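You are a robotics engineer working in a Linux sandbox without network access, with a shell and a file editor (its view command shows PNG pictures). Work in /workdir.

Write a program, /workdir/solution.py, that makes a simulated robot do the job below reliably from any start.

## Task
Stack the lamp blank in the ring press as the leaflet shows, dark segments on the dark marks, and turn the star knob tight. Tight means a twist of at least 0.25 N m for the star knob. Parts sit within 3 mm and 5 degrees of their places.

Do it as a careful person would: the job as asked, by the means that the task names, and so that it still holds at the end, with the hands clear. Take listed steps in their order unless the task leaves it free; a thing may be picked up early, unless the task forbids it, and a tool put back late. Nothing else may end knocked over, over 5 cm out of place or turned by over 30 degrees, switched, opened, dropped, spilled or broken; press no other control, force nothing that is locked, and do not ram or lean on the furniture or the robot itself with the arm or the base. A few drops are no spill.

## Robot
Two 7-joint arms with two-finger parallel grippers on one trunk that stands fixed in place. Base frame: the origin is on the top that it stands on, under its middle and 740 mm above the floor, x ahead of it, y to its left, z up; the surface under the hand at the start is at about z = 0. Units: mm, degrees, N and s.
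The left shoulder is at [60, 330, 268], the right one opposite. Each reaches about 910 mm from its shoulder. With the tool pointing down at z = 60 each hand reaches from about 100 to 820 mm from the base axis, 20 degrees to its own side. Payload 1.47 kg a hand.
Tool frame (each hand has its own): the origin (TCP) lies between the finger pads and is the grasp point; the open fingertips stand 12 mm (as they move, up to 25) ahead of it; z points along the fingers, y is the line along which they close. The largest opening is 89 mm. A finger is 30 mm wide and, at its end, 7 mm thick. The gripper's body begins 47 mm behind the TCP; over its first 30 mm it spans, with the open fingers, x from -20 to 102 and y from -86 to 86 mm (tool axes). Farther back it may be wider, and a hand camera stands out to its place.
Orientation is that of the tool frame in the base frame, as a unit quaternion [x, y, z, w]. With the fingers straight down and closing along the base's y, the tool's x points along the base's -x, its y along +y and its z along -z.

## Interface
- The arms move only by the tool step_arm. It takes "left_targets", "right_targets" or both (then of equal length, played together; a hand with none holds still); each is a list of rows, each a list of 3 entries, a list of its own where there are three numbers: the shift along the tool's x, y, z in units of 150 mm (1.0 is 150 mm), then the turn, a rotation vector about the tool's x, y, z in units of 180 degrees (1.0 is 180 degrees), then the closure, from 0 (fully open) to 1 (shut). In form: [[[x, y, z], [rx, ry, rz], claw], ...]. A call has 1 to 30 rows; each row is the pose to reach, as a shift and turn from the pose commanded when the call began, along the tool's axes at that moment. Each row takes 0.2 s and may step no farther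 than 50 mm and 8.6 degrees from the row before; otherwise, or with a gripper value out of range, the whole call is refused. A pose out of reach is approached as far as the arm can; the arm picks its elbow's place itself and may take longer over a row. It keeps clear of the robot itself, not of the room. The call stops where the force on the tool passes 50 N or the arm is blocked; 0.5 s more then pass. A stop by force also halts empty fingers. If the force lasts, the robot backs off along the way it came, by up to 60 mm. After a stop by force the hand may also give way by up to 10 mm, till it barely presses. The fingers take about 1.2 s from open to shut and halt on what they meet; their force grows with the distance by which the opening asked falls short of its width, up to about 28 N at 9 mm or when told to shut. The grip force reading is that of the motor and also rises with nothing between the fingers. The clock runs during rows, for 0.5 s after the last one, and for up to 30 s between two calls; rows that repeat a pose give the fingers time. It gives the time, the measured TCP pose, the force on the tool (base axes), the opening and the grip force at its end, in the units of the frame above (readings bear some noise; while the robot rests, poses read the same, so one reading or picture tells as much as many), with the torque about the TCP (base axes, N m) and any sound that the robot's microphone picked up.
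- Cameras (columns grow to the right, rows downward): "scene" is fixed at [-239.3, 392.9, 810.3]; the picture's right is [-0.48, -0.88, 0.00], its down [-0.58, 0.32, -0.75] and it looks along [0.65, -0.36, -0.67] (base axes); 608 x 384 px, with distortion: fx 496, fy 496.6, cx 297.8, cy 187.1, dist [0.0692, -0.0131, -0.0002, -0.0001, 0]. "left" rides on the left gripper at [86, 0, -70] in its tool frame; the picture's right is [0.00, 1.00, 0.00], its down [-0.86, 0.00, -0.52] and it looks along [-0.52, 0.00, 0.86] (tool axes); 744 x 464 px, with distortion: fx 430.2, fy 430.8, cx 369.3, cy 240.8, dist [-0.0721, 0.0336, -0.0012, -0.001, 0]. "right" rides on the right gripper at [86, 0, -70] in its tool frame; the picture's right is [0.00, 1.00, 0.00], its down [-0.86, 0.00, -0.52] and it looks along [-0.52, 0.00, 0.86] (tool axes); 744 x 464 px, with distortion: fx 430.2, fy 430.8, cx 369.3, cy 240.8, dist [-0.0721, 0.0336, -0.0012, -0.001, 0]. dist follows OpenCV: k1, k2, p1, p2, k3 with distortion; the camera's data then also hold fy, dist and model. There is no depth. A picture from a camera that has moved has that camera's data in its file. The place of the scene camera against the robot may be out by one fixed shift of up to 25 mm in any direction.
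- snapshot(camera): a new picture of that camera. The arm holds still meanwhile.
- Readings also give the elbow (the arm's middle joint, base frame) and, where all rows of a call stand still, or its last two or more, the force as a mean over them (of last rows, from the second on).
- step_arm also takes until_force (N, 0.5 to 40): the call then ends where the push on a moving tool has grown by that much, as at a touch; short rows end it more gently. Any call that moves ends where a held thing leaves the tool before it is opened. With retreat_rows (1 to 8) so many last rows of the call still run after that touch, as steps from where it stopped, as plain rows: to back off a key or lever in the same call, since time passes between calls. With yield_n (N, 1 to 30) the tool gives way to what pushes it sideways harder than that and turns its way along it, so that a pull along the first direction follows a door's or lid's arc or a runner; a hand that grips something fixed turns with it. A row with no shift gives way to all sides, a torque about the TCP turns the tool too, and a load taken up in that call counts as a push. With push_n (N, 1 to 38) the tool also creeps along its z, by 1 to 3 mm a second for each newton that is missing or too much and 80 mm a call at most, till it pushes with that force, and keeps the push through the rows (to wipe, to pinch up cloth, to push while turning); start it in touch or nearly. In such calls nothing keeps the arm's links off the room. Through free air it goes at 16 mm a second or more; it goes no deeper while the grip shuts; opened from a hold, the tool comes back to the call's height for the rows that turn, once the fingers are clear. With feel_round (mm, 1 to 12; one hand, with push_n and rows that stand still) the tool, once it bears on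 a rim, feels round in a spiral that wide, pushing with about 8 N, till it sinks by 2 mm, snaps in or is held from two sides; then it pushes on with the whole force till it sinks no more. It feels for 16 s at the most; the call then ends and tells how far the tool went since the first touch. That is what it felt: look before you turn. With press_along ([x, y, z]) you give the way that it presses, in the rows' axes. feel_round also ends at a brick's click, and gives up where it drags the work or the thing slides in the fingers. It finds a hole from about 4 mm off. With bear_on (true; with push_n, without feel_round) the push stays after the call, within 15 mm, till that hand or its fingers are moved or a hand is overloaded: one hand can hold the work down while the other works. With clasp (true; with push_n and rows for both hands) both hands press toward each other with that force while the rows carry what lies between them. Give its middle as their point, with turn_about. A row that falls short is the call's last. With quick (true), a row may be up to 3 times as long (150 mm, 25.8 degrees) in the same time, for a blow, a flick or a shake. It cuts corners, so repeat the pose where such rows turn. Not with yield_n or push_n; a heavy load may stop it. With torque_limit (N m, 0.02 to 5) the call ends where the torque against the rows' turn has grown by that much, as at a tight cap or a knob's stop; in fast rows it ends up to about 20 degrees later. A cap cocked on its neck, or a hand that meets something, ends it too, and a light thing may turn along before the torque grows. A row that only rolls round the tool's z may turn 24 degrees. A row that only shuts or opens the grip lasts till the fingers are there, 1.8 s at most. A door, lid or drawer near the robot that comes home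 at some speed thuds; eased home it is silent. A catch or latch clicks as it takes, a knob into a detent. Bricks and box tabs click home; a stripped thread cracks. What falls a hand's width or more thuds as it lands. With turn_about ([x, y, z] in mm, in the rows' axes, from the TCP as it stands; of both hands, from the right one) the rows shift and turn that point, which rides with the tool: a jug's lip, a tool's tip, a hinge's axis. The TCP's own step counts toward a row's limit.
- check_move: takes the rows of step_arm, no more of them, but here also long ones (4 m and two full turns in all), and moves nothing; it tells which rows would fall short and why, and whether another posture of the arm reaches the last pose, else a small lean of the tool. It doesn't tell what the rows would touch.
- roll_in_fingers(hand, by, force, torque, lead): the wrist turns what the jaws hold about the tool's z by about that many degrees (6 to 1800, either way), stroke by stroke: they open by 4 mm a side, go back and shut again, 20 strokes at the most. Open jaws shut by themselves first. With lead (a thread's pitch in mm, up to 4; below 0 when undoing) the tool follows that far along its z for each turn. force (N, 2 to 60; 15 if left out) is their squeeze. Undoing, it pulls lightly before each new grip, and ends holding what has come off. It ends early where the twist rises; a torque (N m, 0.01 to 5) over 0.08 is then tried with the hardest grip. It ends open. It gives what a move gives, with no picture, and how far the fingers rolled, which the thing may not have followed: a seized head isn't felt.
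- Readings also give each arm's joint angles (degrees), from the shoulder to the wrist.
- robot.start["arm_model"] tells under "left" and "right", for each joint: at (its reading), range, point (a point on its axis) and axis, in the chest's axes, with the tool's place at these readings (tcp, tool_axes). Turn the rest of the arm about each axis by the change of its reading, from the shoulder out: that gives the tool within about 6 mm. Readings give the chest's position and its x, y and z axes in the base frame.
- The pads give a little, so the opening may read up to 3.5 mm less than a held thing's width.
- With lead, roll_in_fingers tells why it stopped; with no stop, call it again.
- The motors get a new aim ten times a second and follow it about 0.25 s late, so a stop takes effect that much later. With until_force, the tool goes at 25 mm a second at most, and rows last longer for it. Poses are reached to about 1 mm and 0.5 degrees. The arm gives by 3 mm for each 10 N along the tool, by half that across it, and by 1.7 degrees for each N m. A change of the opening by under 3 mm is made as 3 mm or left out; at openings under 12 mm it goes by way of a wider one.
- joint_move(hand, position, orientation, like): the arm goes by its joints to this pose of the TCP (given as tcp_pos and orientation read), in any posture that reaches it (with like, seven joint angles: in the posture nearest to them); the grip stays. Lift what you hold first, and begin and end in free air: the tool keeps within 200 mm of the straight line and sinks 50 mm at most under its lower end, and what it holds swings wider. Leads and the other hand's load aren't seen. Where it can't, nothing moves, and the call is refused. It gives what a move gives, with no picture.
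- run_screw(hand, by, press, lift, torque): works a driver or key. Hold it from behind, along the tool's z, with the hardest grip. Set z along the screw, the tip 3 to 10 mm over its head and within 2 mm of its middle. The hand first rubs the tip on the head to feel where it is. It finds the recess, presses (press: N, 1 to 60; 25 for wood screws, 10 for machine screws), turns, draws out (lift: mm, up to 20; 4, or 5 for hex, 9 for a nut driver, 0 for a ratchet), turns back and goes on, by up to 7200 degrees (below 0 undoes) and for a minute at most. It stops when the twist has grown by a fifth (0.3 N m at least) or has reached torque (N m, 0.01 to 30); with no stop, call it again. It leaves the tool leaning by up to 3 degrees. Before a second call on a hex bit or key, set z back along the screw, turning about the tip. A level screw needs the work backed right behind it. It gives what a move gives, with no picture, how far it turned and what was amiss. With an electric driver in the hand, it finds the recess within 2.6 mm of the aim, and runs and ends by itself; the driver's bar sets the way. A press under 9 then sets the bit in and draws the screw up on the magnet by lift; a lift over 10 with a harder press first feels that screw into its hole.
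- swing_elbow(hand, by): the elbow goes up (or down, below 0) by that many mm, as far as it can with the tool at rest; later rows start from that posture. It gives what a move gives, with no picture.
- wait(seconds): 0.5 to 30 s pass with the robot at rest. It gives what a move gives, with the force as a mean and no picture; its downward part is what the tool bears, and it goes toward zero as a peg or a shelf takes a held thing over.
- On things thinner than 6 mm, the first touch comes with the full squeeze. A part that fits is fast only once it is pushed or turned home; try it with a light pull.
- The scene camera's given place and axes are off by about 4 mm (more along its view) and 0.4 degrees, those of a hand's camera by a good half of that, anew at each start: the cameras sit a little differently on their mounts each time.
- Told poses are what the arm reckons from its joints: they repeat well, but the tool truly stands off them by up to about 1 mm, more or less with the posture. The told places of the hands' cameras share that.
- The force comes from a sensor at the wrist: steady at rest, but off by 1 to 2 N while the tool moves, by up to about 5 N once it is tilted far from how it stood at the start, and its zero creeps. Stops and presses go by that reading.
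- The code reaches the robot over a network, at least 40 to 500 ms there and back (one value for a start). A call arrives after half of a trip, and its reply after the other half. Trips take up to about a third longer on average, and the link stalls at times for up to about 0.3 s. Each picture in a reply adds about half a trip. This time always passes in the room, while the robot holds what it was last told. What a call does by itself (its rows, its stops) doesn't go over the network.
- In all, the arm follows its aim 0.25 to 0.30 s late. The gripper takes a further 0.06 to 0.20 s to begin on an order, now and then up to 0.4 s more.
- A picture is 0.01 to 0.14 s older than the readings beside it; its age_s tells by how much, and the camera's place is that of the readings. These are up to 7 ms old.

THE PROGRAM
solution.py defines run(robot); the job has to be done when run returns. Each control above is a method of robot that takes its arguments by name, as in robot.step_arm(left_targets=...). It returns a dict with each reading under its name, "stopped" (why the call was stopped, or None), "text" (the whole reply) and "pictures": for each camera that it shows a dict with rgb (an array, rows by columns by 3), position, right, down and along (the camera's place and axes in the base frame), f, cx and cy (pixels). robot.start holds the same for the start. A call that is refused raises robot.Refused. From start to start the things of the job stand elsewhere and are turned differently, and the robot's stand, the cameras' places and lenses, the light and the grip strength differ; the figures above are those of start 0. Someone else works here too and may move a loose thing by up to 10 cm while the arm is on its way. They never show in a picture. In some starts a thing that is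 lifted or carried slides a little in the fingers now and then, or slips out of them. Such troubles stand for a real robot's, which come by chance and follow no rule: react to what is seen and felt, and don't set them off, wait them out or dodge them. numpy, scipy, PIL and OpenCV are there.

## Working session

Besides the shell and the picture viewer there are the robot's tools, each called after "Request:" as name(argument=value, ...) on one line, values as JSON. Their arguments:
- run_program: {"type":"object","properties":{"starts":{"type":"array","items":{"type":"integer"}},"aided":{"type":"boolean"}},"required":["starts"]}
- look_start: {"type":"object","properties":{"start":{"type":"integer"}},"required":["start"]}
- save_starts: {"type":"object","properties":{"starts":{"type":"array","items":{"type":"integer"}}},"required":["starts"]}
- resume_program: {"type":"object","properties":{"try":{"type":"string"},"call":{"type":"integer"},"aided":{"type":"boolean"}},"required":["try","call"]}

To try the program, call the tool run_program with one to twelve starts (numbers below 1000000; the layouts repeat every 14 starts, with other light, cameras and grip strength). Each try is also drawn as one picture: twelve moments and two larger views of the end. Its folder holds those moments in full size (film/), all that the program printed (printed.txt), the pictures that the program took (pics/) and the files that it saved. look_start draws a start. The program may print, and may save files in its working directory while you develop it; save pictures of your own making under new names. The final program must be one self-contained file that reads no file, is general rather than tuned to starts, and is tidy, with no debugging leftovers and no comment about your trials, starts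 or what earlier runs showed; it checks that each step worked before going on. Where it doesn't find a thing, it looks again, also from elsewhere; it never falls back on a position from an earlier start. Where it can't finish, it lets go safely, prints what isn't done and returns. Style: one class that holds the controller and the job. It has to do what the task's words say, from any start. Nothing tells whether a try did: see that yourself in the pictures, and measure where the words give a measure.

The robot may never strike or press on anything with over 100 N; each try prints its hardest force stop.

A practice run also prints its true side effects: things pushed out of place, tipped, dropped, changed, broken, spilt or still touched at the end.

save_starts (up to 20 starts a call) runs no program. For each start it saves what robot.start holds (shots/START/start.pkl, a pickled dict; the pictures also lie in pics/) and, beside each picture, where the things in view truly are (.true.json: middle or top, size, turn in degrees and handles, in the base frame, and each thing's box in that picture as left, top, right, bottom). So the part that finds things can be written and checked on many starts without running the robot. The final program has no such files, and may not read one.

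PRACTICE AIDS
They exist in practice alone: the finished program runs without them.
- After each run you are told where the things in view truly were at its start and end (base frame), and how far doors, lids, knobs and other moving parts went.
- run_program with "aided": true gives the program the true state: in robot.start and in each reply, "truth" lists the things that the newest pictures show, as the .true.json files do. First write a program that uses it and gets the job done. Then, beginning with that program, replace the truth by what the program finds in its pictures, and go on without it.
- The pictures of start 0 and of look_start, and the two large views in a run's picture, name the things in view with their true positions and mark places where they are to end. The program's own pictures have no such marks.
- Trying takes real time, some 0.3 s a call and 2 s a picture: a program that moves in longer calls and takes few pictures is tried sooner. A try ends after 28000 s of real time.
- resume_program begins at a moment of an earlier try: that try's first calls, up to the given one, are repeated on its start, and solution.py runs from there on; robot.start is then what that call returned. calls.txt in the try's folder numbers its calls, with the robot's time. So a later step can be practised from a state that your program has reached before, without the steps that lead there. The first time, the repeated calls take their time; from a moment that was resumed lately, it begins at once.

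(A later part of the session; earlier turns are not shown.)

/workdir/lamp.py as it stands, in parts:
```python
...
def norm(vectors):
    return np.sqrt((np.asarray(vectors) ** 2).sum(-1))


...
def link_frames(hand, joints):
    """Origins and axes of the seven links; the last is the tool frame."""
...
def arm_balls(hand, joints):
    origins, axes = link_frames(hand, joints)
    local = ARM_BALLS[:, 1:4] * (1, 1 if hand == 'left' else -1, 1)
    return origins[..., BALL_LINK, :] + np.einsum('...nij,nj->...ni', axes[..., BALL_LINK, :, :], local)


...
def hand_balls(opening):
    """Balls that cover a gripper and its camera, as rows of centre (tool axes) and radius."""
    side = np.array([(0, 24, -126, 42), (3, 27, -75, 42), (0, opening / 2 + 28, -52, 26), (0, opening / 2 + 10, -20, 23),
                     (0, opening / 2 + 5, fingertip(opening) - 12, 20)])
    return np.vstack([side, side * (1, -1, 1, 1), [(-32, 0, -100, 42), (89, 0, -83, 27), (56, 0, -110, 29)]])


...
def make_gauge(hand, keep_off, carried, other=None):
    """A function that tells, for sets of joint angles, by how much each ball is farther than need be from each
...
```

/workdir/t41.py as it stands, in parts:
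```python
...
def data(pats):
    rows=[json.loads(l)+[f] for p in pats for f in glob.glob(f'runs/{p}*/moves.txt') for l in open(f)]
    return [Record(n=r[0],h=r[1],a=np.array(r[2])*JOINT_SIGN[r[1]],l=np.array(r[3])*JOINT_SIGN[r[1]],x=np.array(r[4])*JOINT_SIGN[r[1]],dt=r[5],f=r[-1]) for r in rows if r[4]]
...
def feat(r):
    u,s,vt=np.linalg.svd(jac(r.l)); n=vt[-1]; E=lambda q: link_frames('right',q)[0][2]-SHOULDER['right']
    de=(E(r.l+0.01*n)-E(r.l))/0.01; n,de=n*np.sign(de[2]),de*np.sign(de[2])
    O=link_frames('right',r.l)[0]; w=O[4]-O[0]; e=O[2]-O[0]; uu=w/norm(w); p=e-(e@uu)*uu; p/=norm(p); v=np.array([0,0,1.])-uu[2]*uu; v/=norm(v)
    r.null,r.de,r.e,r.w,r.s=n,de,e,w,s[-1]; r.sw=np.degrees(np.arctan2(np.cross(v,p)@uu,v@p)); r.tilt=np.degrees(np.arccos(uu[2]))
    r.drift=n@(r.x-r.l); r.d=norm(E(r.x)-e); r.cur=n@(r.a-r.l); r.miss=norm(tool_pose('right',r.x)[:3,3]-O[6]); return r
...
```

```bash
cd /workdir && sed -n 290,600p src/g_work.py; cat t42.py; cat s7.py; cat dev.py
```

```text
            self.slide(self.held.hand, over @ inverse(hold))
            view = self.check_hold()
            if view is None or moved_by(hold, self.held.frame) < 3:
                break
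        return view

    def seat_segment(self, over_fence, seat):
        """Touches the fence with the held segment, then lowers it into the pocket; it has to sink by the fence's height."""
        hand, rim = self.held.hand, FENCE_TOP - PLATE_TOP
        outside, inside = (raised(frame, seat[2, 3] - frame[2, 3]) @ inverse(self.held.frame) for frame in (over_fence, seat))
        self.slide(hand, raised(outside, 32))
        level = self.touch_down(hand, raised(outside, rim), 3, rim + 3.5)
        if not -4.8 < level < 8:
            return level < 0
        self.slide(hand, raised(outside, level + rim + 3), raised(inside, level + rim + 3), step=1.5, until_force=8)
        if self.touch_down(hand, raised(inside, level)) > 3 and self.state['stopped']:
            self.feel_round(hand, 3)
        return self.tool(hand)[2, 3] < inside[2, 3] + level + 3

    def find_rod(self, seat, depth):
        """Lowers the held part till the rod stands that deep in its hole; tells whether it does."""
        hand = self.held.hand
        tip = raised(seat, ROD_TOP - seat[2, 3]) @ inverse(self.held.frame)
        self.slide(hand, raised(tip, 7))
        if not self.slide(hand, raised(tip, -depth - 3), step=1.2, until_force=3):
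            self.feel_round(hand, 4)
        return self.tool(hand)[2, 3] < tip[2, 3] - depth

    def thread_on(self, seat):
        """Puts the held part over the rod and lowers it onto the stack."""
        hand = self.held.hand
        if not self.find_rod(seat, 5):
            return False
        z = (seat @ inverse(self.held.frame))[2, 3]
        for _ in range(3):
            if self.touch_down(hand, raised(self.tool(hand), z - self.tool(hand)[2, 3])) < 3.5:
                return True
            self.feel_round(hand, 2)
        return False

    def screw_on(self, seat):
        """Starts the held knob on the rod with one stroke; tells whether it then withstands a light pull."""
        hand = self.held.hand
        self.roll(hand, -STROKE / 2 - self.wound(hand))
        knob = self.tool(hand) @ self.held.frame
        tip = shifted(self.tool(hand), (*seat[:2, 3], ROD_TOP) - knob[:3, 3])
        self.slide(hand, raised(tip, 7))
        if self.touch_down(hand, raised(tip, -4), 3) > 2.7:
            self.feel_round(hand, 4)
        if abs(self.tool(hand)[2, 3] - tip[2, 3] + 2.5) > 5:
            return False
        self.roll(hand, STROKE, push_n=4)
        z = self.tool(hand)[2, 3]
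        self.slide(hand, raised(self.tool(hand), 11), step=0.8, until_force=4)
        return self.tool(hand)[2, 3] < z + 4

    def new_stroke(self, hand, place):
        """Lets go of the knob, winds the hand back by whole faces of the knob and grips again at a place."""
        self.set_jaws(hand, KINDS['star knob'].width + 12)
        self.roll(hand, -30 * round((STROKE / 2 + self.wound(hand)) / 30))
        self.slide(hand, pose(place, tool_axes(yaw_of(self.tool(hand)) + 180)))
        self.set_jaws(hand, 0)

    def tighten(self, hand):
        """Runs the knob down the rod stroke by stroke, and turns it till it resists well over the twist asked.
        Tells whether it does."""
        self.held, place, twists = None, self.tool(hand)[:3, 3], [0.55, 0.55, 0.45, 0.45, 0.35]
        for _ in range(20):
            self.new_stroke(hand, place)
            start = self.wound(hand)
            self.roll(hand, STROKE, torque_limit=0.15)
            place[2] -= THREAD_PITCH * (self.wound(hand) - start) / 360
            if self.state['stopped'] and twists:
                self.new_stroke(hand, place)
                self.state = self.robot.roll_in_fingers(hand=hand, by=90, torque=twists.pop(0), lead=THREAD_PITCH)
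                if 'twist' in (self.state['stopped'] or ''):
                    return True
        return False

    def let_go(self, hand, width, z):
        """Opens the fingers and lifts them to a height."""
        self.held = None
        self.set_jaws(hand, width + 12)
        self.lift_to(hand, z)

    def carry_to(self, spot):
        """Carries the held part over a spot or, with none given, over a seat. Gives its way down from there, or None."""
        options = self.plan_put(self.held, spot)
        index = options and self.travel(self.held.hand, options)
        if not self.holds():
            self.lose(self.held.hand)
        return None if index is None or not self.held else options.ways[options.index[index]]

    def put_in(self):
        """Takes the held part to its seat; if it doesn't go in, it is still held."""
        hand, kind = self.held.hand, self.held.kind
        way = self.carry_to(None)
        if way is None:
            return
        back, posture, way = self.tool(hand), self.joints(hand), inverse(self.press) @ np.array(way)
        if kind == 'star knob':
            self.make_way(hand, np.array([np.r_[posture[:6], roll] for roll in (-100, 0, 100)]))
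        for _ in range(3):
            view = self.aim(self.press @ way[1])
            if view is None or moved_by(self.held.first, self.held.frame) > (5 if kind == 'star knob' else 12):
                break
            height, seat = self.tool(hand)[2, 3], levelled(self.press @ way[-1])
            if 'segment' in kind:
                fitted = self.seat_segment(*self.sight_press(view) @ way[[2, -1]])
            else:
                fitted = self.screw_on(seat) if kind == 'star knob' else self.thread_on(seat)
            if fitted and self.holds():
                return self.leave_seated(levelled(self.press @ way[-1]), height, back)
            self.lift_to(hand, height)
        else:
            self.mishaps.append((hand, posture))
        self.slide(hand, pose(back[:3, 3], self.tool(hand)[:3, :3]))

    def leave_seated(self, seat, height, back):
        """Lets go of a seated part, lifts the hand to a height and takes it back. The knob is turned tight first;
        a segment is inspected afterwards, and with the last one all of them are."""
        held, hand = self.held, self.held.hand
        if held.kind == 'star knob':
            self.tight = self.tighten(hand)
        self.let_go(hand, held.width, height)
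        self.stack.append(Record(kind=held.kind, frame=seat))
        self.mishaps, view = [], self.look(hand) if 'segment' in held.kind else None
        self.slide(hand, pose(back[:3, 3], self.tool(hand)[:3, :3]))
        if view:
            self.inspect(self.stack if len(self.stack) == 8 else self.stack[-1:], [view])

    def set_down(self, first=None):
        """Puts the held part on the table: at the spot given, else at the first free one that the arm gets to."""
        held, hand = self.held, self.held.hand
        for spot in [first] * (first is not None) + self.spots(held, [hand], hand):
            way = self.carry_to(spot)
            view = way and self.check_hold()
            if not self.held:
                return
            if view:
                self.take_stock([view])
                if hand_gap(way[-1:], part_points(held.kind), self.neighbours()) > 4:
                    break
        height, lowest = self.tool(hand)[2, 3], carry(self.tool(hand) @ held.frame, part_points(held.kind))[:, 2].min()
        self.touch_down(hand, raised(self.tool(hand), -lowest), beyond=16)
        frame = self.tool(hand) @ held.frame
        self.let_go(hand, held.width, height)
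        if tilt_of(frame) > 20:
            return self.lose(hand)
        self.loose.append(Record(kind=held.kind, frame=flat_pose(*frame[:2, 3], yaw_of(frame)), seen_from=300, seen_in=None))

    # ------------------------------------------------------------ a leaflet that has fallen over the work

    def sight_card(self):
        """Looks from two sides where the leaflet lies."""
        target, views = carry(self.card @ inverse(TENT), TENT_ROOM.frame[:3, 3]), []
        for _ in range(2):
            views += filter(None, [self.look_aside(target, views, 480)])
        masks = [mask_without(view, press_solids(self.press) + self.stack_bodies()) for view in views]
        found = find_card(views, masks) if views else None
        self.card = self.card if found is None else found
        return views

    def move_card(self, spots):
        """Takes the leaflet by a side edge to the best of some spots; tells whether it lies at one of them."""
        plan = self.plan_card(spots)
        if plan is None:
            return False
        hand, tool = plan.hand, self.card @ plan.grip.tool
        self.set_jaws(hand, CARD_JAWS)
        if self.travel(hand, plan) is None:
            return False
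        if self.slide(hand, tool, step=4, until_force=5):
            self.set_jaws(hand, 0)
            self.held = load_of(hand, 'leaflet', plan.grip)
        if self.held and self.holds():
            self.card = None
            self.slide(hand, raised(tool, HOVER), step=5)
            index = self.travel(hand, plan.put)
            if index is None:
                self.travel(hand, self.approaches(hand, [[raised(tool, HOVER)]], 0, []))
            self.touch_down(hand, tool if index is None else plan.ways[plan.put.index[index]][1], beyond=8)
            self.card = self.tool(hand) @ self.held.frame
        self.held = None
        self.set_jaws(hand, CARD_JAWS)
        self.slide(hand, card_way(self.tool(hand))[0], step=12)
        self.sight_card()
        return min(moved_by(self.card, spot @ TENT) for spot, _ in spots) < 20

    def park_card(self):
        """Moves a leaflet that lies pitched to where it covers little, and looks at what lay under it."""
        if self.card is None or tilt_of(self.card) < 45:
            return
        was = self.card @ inverse(TENT)
        self.card_home = was if self.card_home is None else self.card_home
        any(self.move_card(self.card_spots()) for _ in range(3))
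        view = self.look_aside(carry(was, TENT_ROOM.frame[:3, 3] * (1, 1, 0)), [], 400)
        if view:
            self.take_stock([view])

    def return_card(self):
        """Puts a leaflet that was moved back as it lay, but just clear of the stack; tells whether it lies so."""
        if self.card_home is None:
            return True
        spots = [(shifted(self.card_home, (x, y, 0)), 0) for x, y in np.vstack([circle(20, 12), (0, 0)])]
        spot = max(spots, key=lambda spot: min(gap_to(TENT_ROOM, carry(inverse(spot[0]), self.press[:3, 3])), 120))
        return moved_by(self.card, spot[0] @ TENT) < 20 or any(self.move_card([spot]) for _ in range(3))

    # ------------------------------------------------------------ the whole job

    def missing(self):
        """The kinds of the parts that aren't stacked yet, in their order."""
        stacked = [part.kind for part in self.stack]
        return [kind for k, kind in enumerate(ORDER) if ORDER[:k].count(kind) >= stacked.count(kind)]

    def next_part(self):
        """One try at the part that comes next: a look for it, a move to a better spot, or the move into the press."""
        kind = self.missing()[0]
        parts = [part for part in self.loose if part.kind == kind and not self.astray]
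        parts = [part for part in parts if not on_table(part.frame)] or parts
        plan = self.plan_transfer(parts) if parts else None
        if plan is None:
            for part in parts:
                self.forget(part)
            return self.search(kind)
        if self.pick(plan) and plan.spot is None:
            self.put_in()
        if self.held:
            self.set_down(plan.spot)
            if kind == 'shoulder disc' and plan.spot is None:
                self.inspect(self.stack, [])

    def build(self):
        """Stacks part after part, till all are in or one has had too many tries."""
        most, tries = 0, 0
        while self.missing() and tries < 30:
            if tries % 10 == 9 or not (tries or most):
                self.park_card()
            self.next_part()
            most, tries = max(most, len(self.stack)), (tries + 1) * (len(self.stack) <= most)

    def stand_back(self):
        """Puts down what is still held, puts the leaflet back and takes the hands away from the press."""
        if self.held:
            self.set_down()
        if not self.return_card():
            print('Not done: the leaflet is not back where it lay.')
        rod = carry(self.press, (0, 0, ROD_TOP))
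        for hand in HANDS:
            if norm(self.tool(hand)[:3, 3] - rod) < 250:
                rests = self.rests(hand)
                rests.cost += np.maximum(300 - norm(link_frames(hand, rests.joints)[0][:, 6] - rod), 0)
                self.travel(hand, rests)

    def run(self):
        if self.survey():
            try:
                self.build()
            except self.robot.Refused as refusal:
                print(f'A move was refused: {refusal}')
            self.stand_back()
        else:
            print('The ring press was not found.')
        if self.missing():
            print(f'Not done: {", ".join(self.missing())} not stacked, and the star knob not turned tight.')
        else:
            print('Done.' if self.tight else 'Not done: all is stacked, but the star knob is not tight.')


def run(robot):
    LampBlankJob(robot).run()
from t41 import *
np.set_printoptions(precision=0,suppress=True,linewidth=250)
D=[feat(r) for r in data(sys.argv[1:])]; D=[r for r in D if abs(r.l[1])>5 and r.miss<5]
mid=JOINT_RANGE.mean(1)
for r in D: r.pred=r.null@(mid-r.l); r.res=r.drift-0.05*r.pred
p=np.array([r.pred for r in D]); y=np.array([r.drift for r in D]); ok=abs(y-0.05*p)<1; print('on line',ok.mean(),np.polyfit(p[ok],y[ok],1))
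def show(r):
    g=feat(Record(l=r.x,x=r.x,a=r.a)); O=link_frames(r.h,r.l*JOINT_SIGN[r.h])[0]
    print(f'{r.d:4.0f} {r.h[0]} dr{r.drift:4.0f} pr{.05*r.pred:3.0f} cur{r.cur:4.0f} sw{r.sw:4.0f}>{g.sw:4.0f} tilt{r.tilt:3.0f}',r.l,'E',O[2],'>',link_frames(r.h,r.x*JOINT_SIGN[r.h])[0][2],'W',O[4],'T',O[6],f'{r.dt:.1f}')
for r in sorted(D,key=lambda r:-r.d)[:16]: show(r)
print()
for r in sorted([r for r in D if r.d<29],key=lambda r:-abs(r.sw))[:36]: show(r)
j.survey()
for it in range(110):
    h=HANDS[it%2]; r=j.rests(h); ok=np.flatnonzero(r.cost<120); i=j.random.choice(ok)
    path=find_path(j.gauge(h),j.joints(h),r.joints[i:i+1],j.random,150)
    if path is not None: j.follow(h,path)
"""Development wrapper: logging, saved looks, saved states for resume."""
import sys,time,pickle,os,json,traceback,functools
sys.path.insert(0,'/workdir')
import numpy as np
import lamp
from lamp import *
np.set_printoptions(precision=1,suppress=True,linewidth=200)
LOG=open('log.txt','w'); MOVES=open('moves.txt','w'); T0=time.time()
def log(*a): print(*a,file=LOG,flush=True)
def fmt(T):
    return 'None' if T is None else f'({T[0,3]:.1f},{T[1,3]:.1f},{T[2,3]:.1f} y{yaw_of(T):.1f} t{tilt_of(T):.1f})'
class Spy:
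    def __init__(s,robot): s.r=robot; s.start=robot.start; s.Refused=robot.Refused; s.n=0; s.last=robot.start; s.truth=robot.start.get('truth'); s.pic=None
    def __getattr__(s,name):
        f=getattr(s.r,name)
        def call(**k):
            s.n+=1
            try: o=f(**k)
            except s.r.Refused as e:
                log(f'  #{s.n} {name} REFUSED {e}')
                if name=='joint_move':
                    j=JOB[0]; h=k['hand']; print(json.dumps([s.n,h,list(j.joints(h)),list(k['like']),None,0,list(j.joints(HANDS[h=='left']))]),file=MOVES,flush=True); line=np.linspace(j.joints(h),k['like'],12); g=j.gauge(h)(line); T=link_frames(h,line)[0][:,6]
                    log('     from',j.joints(h),'to',np.array(k['like']),'p',np.array(k['position']),f'slack {g.min():.0f} idx{g.min(0).argmin()} sink{T[[0,-1],2].min()-T[:,2].min():.0f}')
                raise
            if 'truth' in o: s.truth=o['truth']
            if name=='snapshot': s.pic=o['pictures'][k['camera']]; return o
            s.last=o
            h=k.get('hand') or ('left' if 'left_targets' in k else 'right')
            ex={a:b for a,b in k.items() if a not in('press_along','left_targets','right_targets','position','orientation','like','hand')}
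            rows=len(k.get(h+'_targets',[]))
            extra=[l for l in o['text'].split('\n') if l and not any(l.startswith(x) for x in('t:','left_','right_','chest','truth','right joints','left joints','stopped in'))]
            if name=='joint_move':
                ex='dq%.0f'%np.abs(np.array(o[h+'_joint angles'])-k['like']).max()
                print(json.dumps([s.n,h,list(JOB[0].joints(h)),list(k['like']),o[h+'_joint angles'],o['t']-JOB[0].state['t'],list(JOB[0].joints(HANDS[h=='left']))]),file=MOVES,flush=True)
            log(f"  #{s.n} t{o['t']:.0f} {name[:5]} {h[0]} {rows or ''} {ex or ''} p{np.array(o[h+'_tcp_pos'])} F{np.array(o[h+'_wrist_force'])} M{np.array(o[h+'_wrist_torque'])*100} op{o[h+'_opening']} g{o[h+'_grip_force']}",('STOP '+str(o['stopped']).split(';')[0]) if o['stopped'] else '',' | '.join(extra)[:400])
            j=JOB[0]
            if j is not None and j.sides is not None:
                j.state=o; g=make_gauge(h,j.room_bodies(h)+j.table_bodies()[-2:]*(j.card is not None),j.carried(h)[:0],all_balls(HANDS[h=='left'],j.joints(HANDS[h=='left']),j.carried(HANDS[h=='left'])))(j.joints(h))[0]
                if g.min()<-10: log(f'   NEAR {g.min():.0f} idx{g.argmin()} J{j.joints(h)}')
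            return o
        return call
def state(j): return {k:v for k,v in vars(j).items() if k not in('robot','state','survey') and not callable(v)}
def short(x):
    if isinstance(x,np.ndarray): return fmt(x) if x.shape==(4,4) else str(x) if x.size<9 else f'arr{x.shape}'
    if isinstance(x,Record):
        if hasattr(x,'rgb'): return 'view'
        if hasattr(x,'grip'): return f'plan[{x.hand} {short(x.part)} lean{x.grip.lean} w{x.grip.width} play{x.play} c{getattr(x,"total",0):.0f} spot{short(x.spot)}]'
        if hasattr(x,'kind'): return x.kind+fmt(x.frame)
        if hasattr(x,'cost'): return f'opts{len(x.cost)} c{x.cost.min():.0f}'
        return 'rec'
    if isinstance(x,(list,tuple)) and len(x)>12: return f'list{len(x)}'
    if isinstance(x,(list,tuple)): return '['+' '.join(map(short,x))+']'
    if isinstance(x,float): return f'{x:.2f}'
    return str(x)
def trace(owner,name,enter=False,skip=1):
    f=getattr(owner,name)
    @functools.wraps(f)
    def g(*a,**k):
        t=time.time()
        if enter: log(f'{name}({" ".join(map(short,a[skip:]))}) real{time.time()-T0:.0f}')
        r=f(*a,**k)
        log(f' {name}{"" if enter else short(a[skip:])} -> {short(r)}'+(f' [{time.time()-t:.0f}s]' if time.time()-t>3 else '')); return r
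    setattr(owner,name,g)
J=LampBlankJob
for n in('pick','put_in','search'): trace(J,n,True)
for n in('plan_transfer','touch_down','sight_press','forget','suspect','thread_on','seat_segment','screw_on','leave_seated','carry_to','find_rod','tighten','examine','note','lose','move_card','return_card'):
    if hasattr(J,n): trace(J,n)
_tr=J.travel
def travel(s,hand,options):
    r=_tr(s,hand,options)
    if r is None:
        log(' TRAVEL FAILED',hand); pickle.dump((state(s),{k:x for k,x in s.state.items() if k not in('pictures','text')},hand,options),open(f'travel{s.robot.n}.pkl','wb'))
    return r
J.travel=travel
_look=J.look; LOOKS=[]
def look(s,hand,picture=None):
    v=_look(s,hand,picture); r=s.robot
    LOOKS.append(pickle.dumps(dict(n=r.n,hand=hand,caller=sys._getframe(1).f_code.co_name,pic={k:x for k,x in r.pic.items() if k!='rgb'},job=state(s),state={k:x for k,x in s.state.items() if k not in('pictures','text')},truth=r.truth)))
    os.makedirs('looks',exist_ok=True); open(f'looks/{r.n:03d}.pkl','wb').write(LOOKS.pop()); cv2.imwrite(f'looks/{r.n:03d}.png',r.pic['rgb'][...,::-1])
    log(f'  #{r.n} look {hand} by {sys._getframe(1).f_code.co_name}'); return v
J.look=look
_la=lamp.lies_at
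def lies_at(view,mask,kind,seat):
    o,_,top=prisms(kind)[-1]; f,sh,c=fit_edges([view],[mask],edges_of(o,top,2.5),seat,(3,3,0.3,1e-3,1e-3,4),(6,4,3,2,2),faint=True)
    r=_la(view,mask,kind,seat); log(f' lies_at {r} share{sh:.2f} n{c} off{apart(f,seat):.1f}',fmt(seat),true_near(kind,seat)); return r
lamp.lies_at=lies_at
_fh=lamp.fit_hold
def fit_hold(view,kind,in_tool):
    r=_fh(view,kind,in_tool); tool=view.tool
    d=None if r is None else np.r_[r[:3,3]-in_tool[:3,3],Rotation.from_matrix(r[:3,:3]@in_tool[:3,:3].T).as_rotvec(degrees=True)]
    log(' fit_hold change',d,'world',fmt(tool@(in_tool if r is None else r)),true_near(kind,tool@in_tool)); return r
lamp.fit_hold=fit_hold
_fc=lamp.find_card
def find_card(views,masks):
    F=_fc(views,masks); log(' find_card',len(views),None if F is None else fmt(F@inverse(TENT)),'was',None if JOB[0].card is None else fmt(JOB[0].card@inverse(TENT)),None if F is None else carry(F,(-96.5,0,132.5)),true_near('leaflet',F) if F is not None else ''); return F
lamp.find_card=find_card
_fs=lamp.find_stray
def find_stray(views,masks,kind,blocks,centre,random):
    F,s=_fs(views,masks,kind,blocks,centre,random); log(f' find_stray {kind} views{len(views)} score {s:.2f}',fmt(F),'c',carry(F,(0,0,KINDS[kind].height/2)),true_near(kind,F)); return F,s
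lamp.find_stray=find_stray
SPY=[None]; JOB=[None]
def true_near(kind,F):
    T=SPY[0].truth
    if not T: return ''
    T=T['things'] if isinstance(T,dict) else T
    T=[t for t in T if t['name'][:4]==kind[:4] or kind=='washer' and 'washer' in t['name']]
    if not T: return 'true: none'
    t=min(T,key=lambda t:norm(np.array(t['centre'])-F[:3,3])); return f"true {t['centre']} yaw{wrap(t['yaw']-90*('segm' in kind)):.0f} tilt{t['tilt']}"
_ts=J.take_stock
def take_stock(s,views):
    before={id(p):p.frame for p in s.loose}; keep=list(s.loose); r=_ts(s,views)
    for p in s.loose:
        if id(p) not in before: log('  new',short(p),true_near(p.kind,p.frame))
        elif before[id(p)] is not p.frame: log('  upd',short(p),f'by {apart(p.frame,before[id(p)]):.1f}',true_near(p.kind,p.frame))
    return r
J.take_stock=take_stock
STUCK=[]
_np=J.next_part
def next_part(s):
    os.makedirs('states',exist_ok=True); pickle.dump(state(s),open(f'states/{s.robot.n:03d}.pkl','wb'))
    log(f'=== state {s.robot.n} stack {len(s.stack)} loose {len(s.loose)} unseen {s.unseen.sum():.0f}')
    if len(s.stack)>=CONF.get('stop',99): raise RuntimeError('dev stop')
    STUCK.append(len(s.stack))
    if STUCK.count(len(s.stack))>CONF.get('stuck',12): raise RuntimeError('dev stuck')
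    return _np(s)
J.next_part=next_part
_ct=J.carry_to; DROPS=[]; RNG=[None]
def carry_to(s,spot):
    """chaos: drop the part on purpose, to practise finding it"""
    c=CONF.get('chaos'); held=s.held; h=held.hand
    if c and spot is None and len(s.stack) not in DROPS and len(s.stack) in c.get('at',range(14)):
        if RNG[0] is None: RNG[0]=np.random.default_rng(int(abs(s.press[0,3]*100))+c.get('seed',0))
        r=RNG[0]; DROPS.append(len(s.stack))
        if r.random()<c.get('p',0.6):
            for _ in range(40):
                near=r.random()<c.get('near',0.6); a=r.uniform(0,6.28); d=r.uniform(45,150) if near else r.uniform(150,330)
                if held.kind=='shoulder disc': d+=70
                xy=s.press[:2,3]+d*np.array([np.cos(a),np.sin(a)])
                H=relief(s.blocks(),np.r_[xy,0],60)[35:85,35:85].max()
                tilt=r.uniform(0,25 if held.kind=='shoulder disc' else 75)*(r.random()<0.85); b=r.uniform(0,360)
                rest=pose(axes=turn(2,b)@turn(0,tilt)@turn(2,-b)); rest=raised(rest,-carry(rest,part_points(held.kind))[:,2].min())
                sp=flat_pose(*xy,r.uniform(0,360),H+r.uniform(15,40))
                if hand_gap([sp@rest],part_points(held.kind),s.neighbours()+s.stack_bodies()+TRUNK)<8: continue
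                o=s.plan_put(Record(**{**vars(held),'rest':rest}),sp)
                if not o or o.cost.min()>120: continue
                if min(carry(w[-1]@inverse(held.frame),hand_points(held.width+20))[:,2].min() for w in o.ways)<10: continue
                i=s.travel(h,o)
                if i is None: break
                s.slide(h,o.ways[o.index[i]][-1]@inverse(held.frame),step=12,until_force=6); log('CHAOS drop',held.kind,fmt(sp@rest))
                s.set_jaws(h,held.width+25); s.lift_to(h,s.tool(h)[2,3]+HOVER); s.lose(h); return None
            if not s.holds(): s.lose(h); return None
    return _ct(s,spot)
J.carry_to=carry_to
_ti=J.tighten
def tighten(s,hand):
    r=_ti(s,hand)
    if r and CONF.get('probe'):
        def yaw():
            s.robot.snapshot(camera=hand); T=s.robot.truth; T=T['things'] if isinstance(T,dict) else T
            return [t['yaw'] for t in T if 'knob' in t['name']]
        s.new_stroke(hand,s.tool(hand)[:3,3]); out=[(0,yaw(),s.state[hand+'_wrist_torque'][2])]; w=s.wound(hand)
        for k in range(7):
            s.roll(hand,1.0+0.5*k,step=0.25); m=s.state[hand+'_wrist_torque'][2]; out.append((round(s.wound(hand)-w,1),yaw(),m))
        log('PROBE',out)
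    return r
J.tighten=tighten
CONF=json.load(open('/workdir/conf.json'))
def run(robot):
    spy=SPY[0]=Spy(robot); j=JOB[0]=J(spy)
    if CONF.get('state') and robot.start['t']>0:
        vars(j).update(pickle.load(open(CONF['state'],'rb'))); spy.n=int(os.path.basename(CONF['state'])[:3]); j.survey=lambda:True
        if 'left_tcp_pos' not in j.state: j.state=spy.wait(seconds=0.5)
    try:
        if CONF.get('script'): exec(open(CONF['script']).read(),{**globals(),'j':j,'robot':spy})
        else: j.run()
    except RuntimeError as e: log('ABORT',e)
    except Exception: log(traceback.format_exc()); print(traceback.format_exc()[-200:])
    log('END stack',len(j.stack),f'real {time.time()-T0:.0f}s'); print('stack',len(j.stack),f'real {time.time()-T0:.0f}')
```

```bash
cd /workdir && cat t41.py; ls runs/*/moves.txt | wc -l; python3 t42.py '04[0-4]*' 2>&1 | cut -c1-220
```

```text
from lk import *
import json
def data(pats):
    rows=[json.loads(l)+[f] for p in pats for f in glob.glob(f'runs/{p}*/moves.txt') for l in open(f)]
    return [Record(n=r[0],h=r[1],a=np.array(r[2])*JOINT_SIGN[r[1]],l=np.array(r[3])*JOINT_SIGN[r[1]],x=np.array(r[4])*JOINT_SIGN[r[1]],dt=r[5],f=r[-1]) for r in rows if r[4]]
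def jac(q):
    T0=tool_pose('right',q); J=[]
    for k in range(7):
        T=tool_pose('right',q+np.eye(7)[k]*0.01); J.append(np.r_[(T[:3,3]-T0[:3,3])/1000*57.3,Rotation.from_matrix(T[:3,:3]@T0[:3,:3].T).as_rotvec(degrees=True)]/0.01)
    return np.array(J).T
def feat(r):
    u,s,vt=np.linalg.svd(jac(r.l)); n=vt[-1]; E=lambda q: link_frames('right',q)[0][2]-SHOULDER['right']
    de=(E(r.l+0.01*n)-E(r.l))/0.01; n,de=n*np.sign(de[2]),de*np.sign(de[2])
    O=link_frames('right',r.l)[0]; w=O[4]-O[0]; e=O[2]-O[0]; uu=w/norm(w); p=e-(e@uu)*uu; p/=norm(p); v=np.array([0,0,1.])-uu[2]*uu; v/=norm(v)
    r.null,r.de,r.e,r.w,r.s=n,de,e,w,s[-1]; r.sw=np.degrees(np.arctan2(np.cross(v,p)@uu,v@p)); r.tilt=np.degrees(np.arccos(uu[2]))
    r.drift=n@(r.x-r.l); r.d=norm(E(r.x)-e); r.cur=n@(r.a-r.l); r.miss=norm(tool_pose('right',r.x)[:3,3]-O[6]); return r
if __name__=='__main__':
    D=[feat(r) for r in data(sys.argv[1:])]; D=[r for r in D if abs(r.l[1])>7 and r.miss<5]; print(len(D))
    F={'dez/deg':lambda r:r.de[2],'|swivel|':lambda r:abs(r.sw),'e_z':lambda r:r.e[2],'cur':lambda r:r.cur,'n.q':lambda r:-r.null@r.l,'wz-ez':lambda r:r.w[2]-r.e[2],'n2*J2':lambda r:-r.null[1]*r.l[1],'n1*J1':lambda r:-r.null[0]*r.l[0],'n3*J3':lambda r:-r.null[2]*r.l[2]}
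    ims=[]; y=np.array([r.drift for r in D])
    for k,f in F.items():
        x=np.array([f(r) for r in D]); im=np.full((300,520,3),255,np.uint8); lo,hi=x.min(),x.max(); cv2.line(im,(0,220),(520,220),(200,200,200),1)
        for a,b in zip(x,y): cv2.circle(im,(int(10+500*(a-lo)/(hi-lo)),int(220-np.clip(b,-12,35)*6)),2,(200,0,0),-1)
        cv2.putText(im,f'{k} {lo:.1f}..{hi:.1f} r={np.corrcoef(x,y.clip(-10,10))[0,1]:.2f}',(5,15),0,.5,(0,0,0),1); ims.append(im)
    save('a',grid(ims,3))
15
on line 0.5377604166666666 [0. 0.]
 289 l dr 103 pr  4 cur  13 sw -72>  -6 tilt 52 [-118.  -67.   55.  138.  -46.  123.  -58.] E [220. 536. 411.] > [ 18. 389. 557.] W [310. 205. 484.] T [ 57. 254. 500.] 2.5
 173 r dr  73 pr  4 cur  -2 sw  81>  26 tilt 66 [ 13.  67. 103.  92.  31. 113.  80.] E [ 307. -220.  392.] > [ 188. -228.  517.] W [263. 114. 490.] T [ 34.  -2. 520.] 4.2
 150 r dr  56 pr -5 cur -25 sw -87> -43 tilt 44 [ 44. -61.  53.  96. -37. 117. 153.] E [-141. -467.  439.] > [ -29. -432.  533.] W [-287. -222.  644.] T [ -34. -176.  620.] 2.5
 137 l dr  45 pr -2 cur  40 sw  75>  41 tilt 57 [-74. -63. -66. 114.  38.  96. -14.] E [-55. 558. 420.] > [  1. 481. 518.] W [-323.  352.  514.] T [-165.  149.  536.] 1.4
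 133 l dr  44 pr -2 cur  20 sw  80>  48 tilt 45 [-74. -63. -51. 114.  38.  96. -14.] E [-47. 555. 430.] > [ 38. 495. 514.] W [-260.  328.  592.] T [-77. 146. 588.] 1.3
 132 l dr  45 pr -1 cur  56 sw  86>  54 tilt 32 [-74. -63. -36. 114.  38.  96. 106.] E [-36. 554. 439.] > [ 70. 511. 504.] W [-179.  318.  656.] T [ 20. 157. 620.] 1.8
 127 r dr  64 pr  7 cur  65 sw 122>  71 tilt 53 [ 52.  77. 136.  74.  27. 117. 112.] E [202. -89. 369.] > [ 205. -166.  470.] W [108. 135. 623.] T [  13. -101.  665.] 1.2
 120 l dr  39 pr -3 cur  13 sw 103>  75 tilt 35 [-74. -73. -36. 114.  38.  96. -14.] E [-43. 579. 394.] > [ 51. 555. 463.] W [-198.  382.  641.] T [  2. 218. 642.] 1.5
 118 l dr  40 pr -0 cur  46 sw  86>  58 tilt 32 [ 26. -63. -36. 114.  38.  96. -14.] E [-144.  196.  439.] > [-126.  298.  498.] W [114.  97. 656.] T [237. 321. 620.] 1.6
 118 l dr  40 pr -1 cur  48 sw  86>  58 tilt 32 [-74. -63. -36. 114.  38.  96.  66.] E [-36. 554. 439.] > [ 60. 520. 497.] W [-179.  318.  656.] T [ 20. 157. 620.] 1.7
 118 r dr -60 pr  5 cur  22 sw  -5> -29 tilt 81 [100.   8. -38. 137.  50. 154.  46.] E [  78. -246.  553.] > [ -19. -188.  518.] W [218. -18. 326.] T [  -3. -132.  396.] 2.1
 110 l dr  37 pr  1 cur  36 sw  86>  57 tilt 32 [-74. -63. -36. 114. -42.  96. -14.] E [-36. 554. 439.] > [ 57. 527. 491.] W [-179.  318.  656.] T [-262.  175.  458.] 1.3
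 105 l dr  35 pr -5 cur -17 sw  86>  61 tilt 32 [-74. -63. -36. 114.  38.  96. -94.] E [-36. 554. 439.] > [ 49. 525. 492.] W [-179.  318.  656.] T [ 20. 157. 620.] 2.0
 102 l dr  34 pr -1 cur  45 sw  86>  62 tilt 32 [  6. -63. -36. 114.  38.  96. -14.] E [-177.  274.  439.] > [-136.  352.  491.] W [ 30.  92. 656.] T [223. 261. 620.] 1.3
 100 l dr  34 pr -1 cur  49 sw  86>  62 tilt 32 [-14. -63. -36. 114.  38.  96. -14.] E [-182.  359.  439.] > [-118.  417.  490.] W [-49. 117. 656.] T [189. 209. 620.] 1.7
  95 l dr  32 pr -2 cur  38 sw  86>  63 tilt 32 [-74. -63. -36. 114.  38.  96.  26.] E [-36. 554. 439.] > [ 42. 530. 488.] W [-179.  318.  656.] T [ 20. 157. 620.] 1.7

   6 l dr  -2 pr -5 cur   2 sw 180>-178 tilt  2 [-74. -63.  -0. 114.  38.  96. -14.] E [ -5. 558. 448.] > [-11. 557. 447.] W [ 55. 349. 724.] T [250. 234. 600.] 1.4
   3 r dr  -1 pr -1 cur  16 sw 174> 173 tilt  6 [-104.  -65.   -1.  113.  -39.   96.  143.] E [119. -93. 438.] > [122. -94. 439.] W [  66. -286.  727.] T [-130. -409.  613.] 1.6
  12 r dr   4 pr  3 cur  39 sw 156> 154 tilt 17 [-59. -64.  -8.  93.  14. 139. 161.] E [ -70. -127.  443.] > [ -60. -122.  444.] W [ -61. -232.  778.] T [  65. -300.  563.] 1.6
  10 r dr  -3 pr  7 cur -10 sw 138> 140 tilt  3 [ 72. -56.  -3. 102. -30. 118. 113.] E [  -5. -534.  474.] > [   4. -537.  475.] W [  71. -357.  768.] T [ 222. -287.  570.] 2.0
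  19 r dr  -7 pr -6 cur -30 sw-132>-137 tilt 30 [ 38. -72.  23.  95. -28. 122. 150.] E [-160. -478.  404.] > [-172. -465.  397.] W [-201. -338.  724.] T [  39. -328.  628.] 1.5
   8 r dr   2 pr -4 cur -34 sw-132>-131 tilt 18 [  0. -66.  15. 101. -23. 114. 143.] E [-187. -317.  434.] > [-186. -325.  435.] W [ -60. -228.  748.] T [ 128. -342.  613.] 1.6
   5 r dr  -2 pr -2 cur   7 sw-128>-129 tilt 16 [-81. -68.  13. 109. -23. 126. 133.] E [ 31. -78. 424.] > [ 37. -77. 423.] W [ 137. -227.  724.] T [  31. -370.  537.] 1.3
   3 r dr  -1 pr -7 cur  26 sw-125>-126 tilt 14 [ 82. -63.  12. 103. -23. 131. 117.] E [  17. -563.  448.] > [  13. -563.  447.] W [ -37. -396.  753.] T [ 100. -303.  555.] 2.4
   1 r dr   0 pr -3 cur -36 sw-122>-122 tilt  7 [-38. -60.   6. 107. -17. 107. 137.] E [-115. -185.  460.] > [-116. -185.  459.] W [  63. -274.  749.] T [ 149. -449.  579.] 1.7
   1 l dr  -0 pr -0 cur  -5 sw 120> 120 tilt 26 [-50. -78. -23. 118.  20.  61.  37.] E [-133.  529.  378.] > [-133.  528.  377.] W [-134.  324.  663.] T [ 44. 144. 715.] 1.6
   0 l dr  -0 pr -0 cur  -7 sw 117> 117 tilt 22 [-16. -73. -20. 116.  17.  71.  10.] E [-200.  385.  403.] > [-200.  385.  403.] W [-68. 225. 686.] T [188. 192. 680.] 1.7
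   1 l dr  -0 pr  0 cur  -7 sw 112> 112 tilt 17 [ 18. -68. -17. 113.  14.  81. -16.] E [-174.  236.  426.] > [-174.  235.  426.] W [ 34. 197. 707.] T [251. 319. 640.] 1.6
   8 l dr   3 pr -1 cur -22 sw 105> 103 tilt 24 [-77. -71. -25. 118.  18.  64.  24.] E [-22. 580. 408.] > [-14. 581. 410.] W [-116.  364.  668.] T [-34. 120. 677.] 1.6
   4 l dr   1 pr  1 cur  -8 sw 103> 103 tilt 13 [ 53. -62. -14. 111.  10.  91. -43.] E [-73. 134. 449.] > [-75. 136. 449.] W [117. 240. 725.] T [212. 446. 601.] 1.6
  19 l dr   7 pr  7 cur   8 sw-101> -96 tilt 64 [   3.   85. -118.  108.   72.  118.  144.] E [352. 301. 320.] > [349. 312. 336.] W [324. -10. 479.] T [292. -61. 228.] 1.4
   9 l dr   3 pr -4 cur   7 sw  96>  95 tilt 14 [-74. -63. -16. 114.  38.  96. -14.] E [-20. 555. 446.] > [-11. 556. 448.] W [-53. 326. 710.] T [152. 192. 626.] 1.2
  27 l dr   9 pr  9 cur  42 sw -91> -85 tilt 81 [-23.  88. -99. 126. 104. 116.  48.] E [308. 166. 287.] > [307. 170. 314.] W [ 53. -72. 330.] T [ 115. -143.   89.] 1.4
  22 l dr   7 pr -4 cur  36 sw  90>  85 tilt 23 [-74. -63. -26. 114.  38.  96. -14.] E [-28. 554. 443.] > [ -9. 553. 453.] W [-118.  319.  688.] T [ 86. 172. 628.] 1.3
   0 r dr   0 pr  0 cur -17 sw  89>  89 tilt 13 [-127.  -62.  -15.  116.  -56.   67.  152.] E [ 193. -135.  449.] > [ 193. -135.  450.] W [ -13. -261.  704.] T [-268. -292.  674.] 1.5
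   4 r dr  -1 pr -1 cur  10 sw  89>  90 tilt 18 [ 29.  56. 158. 103.  66. 129.  33.] E [ 240. -210.  472.] > [ 241. -207.  470.] W [  15. -182.  740.] T [  95. -420.  678.] 1.5
   6 l dr   2 pr  2 cur  -9 sw  88>  87 tilt 10 [ 87. -57. -12. 108.   7. 101. -69.] E [ 59. 111. 469.] > [ 54. 111. 470.] W [140. 320. 739.] T [107. 508. 564.] 1.7
  26 r dr  10 pr  3 cur   9 sw  87>  81 tilt 34 [ -7.  60. 140. 104. -11.  73.  59.] E [ 296. -326.  450.] > [ 284. -345.  464.] W [184. -85. 679.] T [-32.  31. 597.] 2.6
  13 l dr   4 pr  6 cur  10 sw -87> -84 tilt 66 [  -7.   76. -110.  112.   66.  108.   59.] E [331. 245. 358.] > [328. 249. 369.] W [207. -69. 457.] T [ 167. -105.  204.] 4.4
   1 l dr   0 pr  1 cur  11 sw  86>  86 tilt 71 [  -7.   80.  106.  127.  -48.  148. -150.] E [350. 347. 334.] > [350. 346. 334.] W [232. 671. 397.] T [244. 503. 202.] 1.5
  16 l dr   5 pr -4 cur  10 sw  86>  82 tilt 32 [-94. -63. -36. 114.  38.  96. -14.] E [ 46. 573. 439.] > [ 57. 567. 448.] W [-169.  400.  656.] T [-37. 182. 620.] 1.2
   3 l dr  -1 pr -4 cur -16 sw  86>  86 tilt 32 [-74. -63. -36. 114.  38.  96. -54.] E [-36. 554. 439.] > [-39. 554. 437.] W [-179.  318.  656.] T [ 20. 157. 620.] 2.4
   3 r dr  -1 pr -1 cur  28 sw  84>  85 tilt 26 [ 12.  51. 146.  94.  53. 121.   4.] E [ 251. -260.  485.] > [ 253. -258.  483.] W [  75. -100.  743.] T [ -26. -332.  690.] 1.5
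   8 l dr   5 pr  4 cur  11 sw -82> -78 tilt 79 [  3.  77. -89.  59.  40. 141. 132.] E [348. 294. 335.] > [346. 296. 343.] W [599.  54. 385.] T [420.  86. 202.] 1.3
   6 r dr   2 pr  2 cur  36 sw  82>  81 tilt 18 [-89. -51. -23.  97.   7. 136. 139.] E [  36. -134.  491.] > [  42. -135.  492.] W [ -96. -315.  762.] T [ -10. -389.  530.] 2.9
  23 l dr   9 pr  7 cur  19 sw -82> -75 tilt 23 [-133.  -49.   31.   92.   -0.  122.  -52.] E [210. 452. 494.] > [190. 458. 503.] W [242. 224. 759.] T [116. 145. 548.] 2.4
  18 l dr   6 pr  6 cur -27 sw -82> -77 tilt 81 [-13.  78. -94. 118.  72.  95.  73.] E [328. 217. 331.] > [324. 219. 348.] W [161. -92. 338.] T [ 111. -113.   85.] 2.9
  15 l dr   6 pr  4 cur   2 sw -81> -76 tilt 33 [-22. -47.  47.  83.   0. 147. -82.] E [-103.  437.  493.] > [-101.  424.  500.] W [ 47. 635. 741.] T [ 99. 506. 523.] 1.4
  11 l dr  -4 pr  5 cur -11 sw -80> -83 tilt 86 [ -7.  80. -89. 116.  55.  83.  81.] E [340. 244. 320.] > [342. 244. 309.] W [225. -87. 298.] T [  93. -102.   77.] 1.1
   9 l dr  -3 pr -7 cur -10 sw  80>  82 tilt 11 [-101.  -46.  -16.   90.   -2.  135. -120.] E [ 79. 506. 508.] > [ 71. 508. 506.] W [-45. 352. 797.] T [-34. 268. 553.] 1.0
  22 l dr   7 pr  7 cur  16 sw -78> -73 tilt 69 [ -21.   70. -104.  115.   63.  101.  -27.] E [296. 186. 379.] > [291. 194. 398.] W [ 87. -91. 430.] T [  43. -109.  177.] 2.4
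  22 l dr   7 pr  7 cur  14 sw -78> -73 tilt 69 [  -4.   71. -104.  120.   58.   93.  -84.] E [329. 262. 376.] > [322. 268. 396.] W [182. -54. 421.] T [110. -91. 175.] 4.7
```

```bash
cd /workdir && cat > t43.py <<'E'
from t41 import *
np.set_printoptions(precision=0,suppress=True,linewidth=250)
D=[feat(r) for r in data(sys.argv[1:])]; D=[r for r in D if r.miss<5]
def droop(h,q):
    O=link_frames(h,q)[0]; u=O[4]-O[0]; u/=norm(u); e=O[2]-O[0]; c=(e@u)*u
    return c[2]+norm(e-c)*np.sqrt(1-u[2]**2)-e[2], O[2,2]-O[6,2]
out=[]
for r in D:
    q=r.l*JOINT_SIGN[r.h]; r.dr,r.et=droop(r.h,q); r.s=max(50-r.dr,r.et-60)
    r.off=norm(arm_balls(r.h,q)-arm_balls(r.h,r.x*JOINT_SIGN[r.h])).max()
    r.mast=make_gauge(r.h,[(b,0) for b in TRUNK],hand_balls(60))(q)[0]
print(len(D),'in rule',sum(r.s>0 for r in D),'T high',sum(r.et<60 for r in D))
for r in sorted([r for r in D if r.s>-5],key=lambda r:-r.off)[:25]:
    print(f'{r.off:4.0f} {r.d:4.0f} s{r.s:4.0f} droop{r.dr:4.0f} et{r.et:4.0f} g{r.mast.min():4.0f} i{r.mast.argmin()}',r.h[0],r.a,r.l,r.x,r.f[5:17],r.n)
E
python3 t43.py '04[0-4]*' | cut -c1-230
```

```text
1690 in rule 1592 T high 333
 120  118 s  97 droop   1 et 157 g  37 i412 r [ 81.   3. -33. 129.  36. 119.  71.] [100.   8. -38. 137.  50. 154.  46.] [137.  29. -76. 131.  34. 169.  12.] 040_start87/ 156
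  53    3 s  78 droop   0 et 138 g 156 i299 l [-22.  -1.  25. 116.  -0.  56. -96.] [ 14.  -1. -13.  84.  -0. 103. -96.] [-22.  -1.  22.  84.   0. 102. -97.] 040_start87/ 135
  45    4 s 249 droop   0 et 309 g 159 i154 r [ -2.  -4.  23. 131.  -0.  53. 118.] [-41.   2.  45. 118.   0.  43. 118.] [-10.   1.  14. 118.   1.  43. 117.] 040_start95/ 58
  44    1 s  50 droop   0 et  89 g 152 i299 l [-22.  -1.  22.  85.   0. 102. -97.] [  9.   0.  -8.  76.   0. 105. -97.] [-22.   0.  22.  75.  -0. 105. -97.] 040_start87/ 140
  42    2 s 125 droop   0 et 185 g 174 i299 l [-33.   6.   6.  90.   0.  82. -48.] [-69.   1.  28.  91.  -0.  96. -47.] [-40.   1.  -1.  90.   1.  96. -48.] 040_start80/ 187
  39    2 s 162 droop   0 et 222 g 204 i220 l [-38.  -3.   9. 100.   0.  80. -47.] [-61.   1.  39. 100.   0.  73. -47.] [-34.   1.  12. 100.   0.  73. -47.] 040_start80/ 177
  37    3 s  50 droop   0 et  60 g 179 i299 l [-74.  -7.  28.  96.  -0. 104. -44.] [-100.    1.   49.   74.   -0.   93.  -44.] [-75.   1.  23.  73.   1.  93. -44.] 040_start80/ 297
  36    2 s 186 droop   0 et 246 g 181 i382 r [ 66.  -5.  -7.  96.  -1.  81. 120.] [ 27.  -1.   6. 103.  -0.  80. 120.] [ 51.  -1. -18. 103.  -1.  80. 120.] 040_start80/ 41
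  32    2 s 327 droop   0 et 387 g  88 i372 r [ 87.   4. -32. 123.  10.  68. 114.] [117.   1. -45. 124.   0.  70. 114.] [ 94.   0. -23. 124.  -0.  70. 114.] 040_start80/ 284
  32    2 s  50 droop   0 et 106 g 171 i294 r [ 39.   5. -18.  84.   0.  91. 119.] [ 72.   1. -29.  79.   0.  96. 119.] [ 50.   1.  -6.  79.  -1.  96. 120.] 040_start87/ 41
  29   28 s  -2 droop  52 et -26 g 126 i294 r [147. -36.  45. 104.   2. 109. 101.] [114. -49.  29. 103. -10. 120. 109.] [122. -47.  27. 103. -13. 121. 114.] 040_start86/ 244
  29   28 s   3 droop  47 et  25 g 131 i416 r [ 88. -52.  20. 111.  12.  89. 118.] [105. -46.  34. 113.   4.  87. 117.] [112. -43.  31. 113.  -0.  87. 122.] 040_start86/ 180
  28    1 s 167 droop   0 et 227 g 190 i382 r [ 73.  -2. -18. 128.   0.  66.  13.] [ 42.   1.  -4. 100.   0.  74.  13.] [ 62.   1. -24. 100.   1.  74.  13.] 040_start87/ 241
  28   27 s 190 droop  52 et 250 g  29 i79 r [ 48. -37. -17. 139.   2.  97. 116.] [ 90. -49. -41. 150.   0. 101. 118.] [ 84. -46. -37. 150.   2. 101. 114.] 040_start86/ 56
  28   27 s 138 droop 253 et 198 g  37 i370 l [-22.  58. -89. 124.  80.  92.  74.] [-23.  88. -99. 126. 104. 116.  48.] [-23.  82. -96. 125. 101. 111.  47.] 043_start66/ 79
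  26   26 s 167 droop  97 et 227 g  48 i400 l [-19.  54. -81. 119.  86.  93.  91.] [-36.  60. -66. 122. 122. 136. 144.] [-39.  56. -63. 121. 117. 131. 141.] 043_start66/ 117
  26   25 s  32 droop  32 et  92 g 152 i305 l [-76. -40.  29. 112.  19. 103. -48.] [ -81.  -42.   32.  112.   21.  104. -141.] [ -74.  -39.   29.  112.   18.  102. -136.] 043_start66/ 6
  25   24 s  87 droop  39 et 147 g 169 i220 l [-64. -42.  35. 122.  22.  94. -35.] [ -67.  -43.   36.  122.   24.   95. -127.] [ -61.  -40.   33.  122.   21.   93. -123.] 040_start87/ 6
  25    3 s 197 droop   0 et 257 g 192 i382 r [ 68.   9. -21.  80.  -1.  74. 119.] [ 45.  -1.  -7. 108.  -0.  66. 119.] [ 62.  -2. -24. 108.  -1.  66. 119.] 040_start87/ 102
  25    4 s 101 droop   0 et 161 g 183 i299 l [ -4.   8.  16.  88.  -0.  74. -72.] [ 25.  -3.  11.  92.   0.  87. -72.] [  8.  -3.  27.  92.   1.  87. -73.] 040_start87/ 307
  24   24 s 178 droop 157 et 238 g  99 i279 l [-39.  55. -62. 121. 116. 131. 141.] [-18.  70. -90. 114.  94. 125. 143.] [-18.  65. -87. 114.  90. 120. 142.] 043_start66/ 124
  24   23 s  47 droop   3 et -34 g  43 i452 r [122. -33.   9. 102. -17. 124. 123.] [138. -37.  -8.  96. -27. 108. 131.] [129. -37.  -5.  96. -23. 106. 127.] 040_start86/ 222
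  24   23 s  68 droop  27 et 128 g  80 i84 l [ -51.  -47.   -3.  132.   -2.   91. -115.] [ -75.  -48.   24.  128.   -0.  116. -118.] [ -69.  -46.   21.  128.   -1.  116. -114.] 040_start86/ 81
  24   23 s  97 droop  29 et 157 g 177 i299 l [-73. -32.  40. 114.  20.  92. -37.] [ -78.  -35.   42.  114.   23.   93. -130.] [ -71.  -32.   38.  114.   19.   91. -126.] 040_start80/ 6
  24   23 s  32 droop  32 et  92 g 152 i305 l [-75. -39.  29. 112.  18. 103. -47.] [ -81.  -42.   32.  112.   21.  104. -141.] [ -74.  -39.   29.  112.   18.  103. -137.] 042_start66/ 6
```

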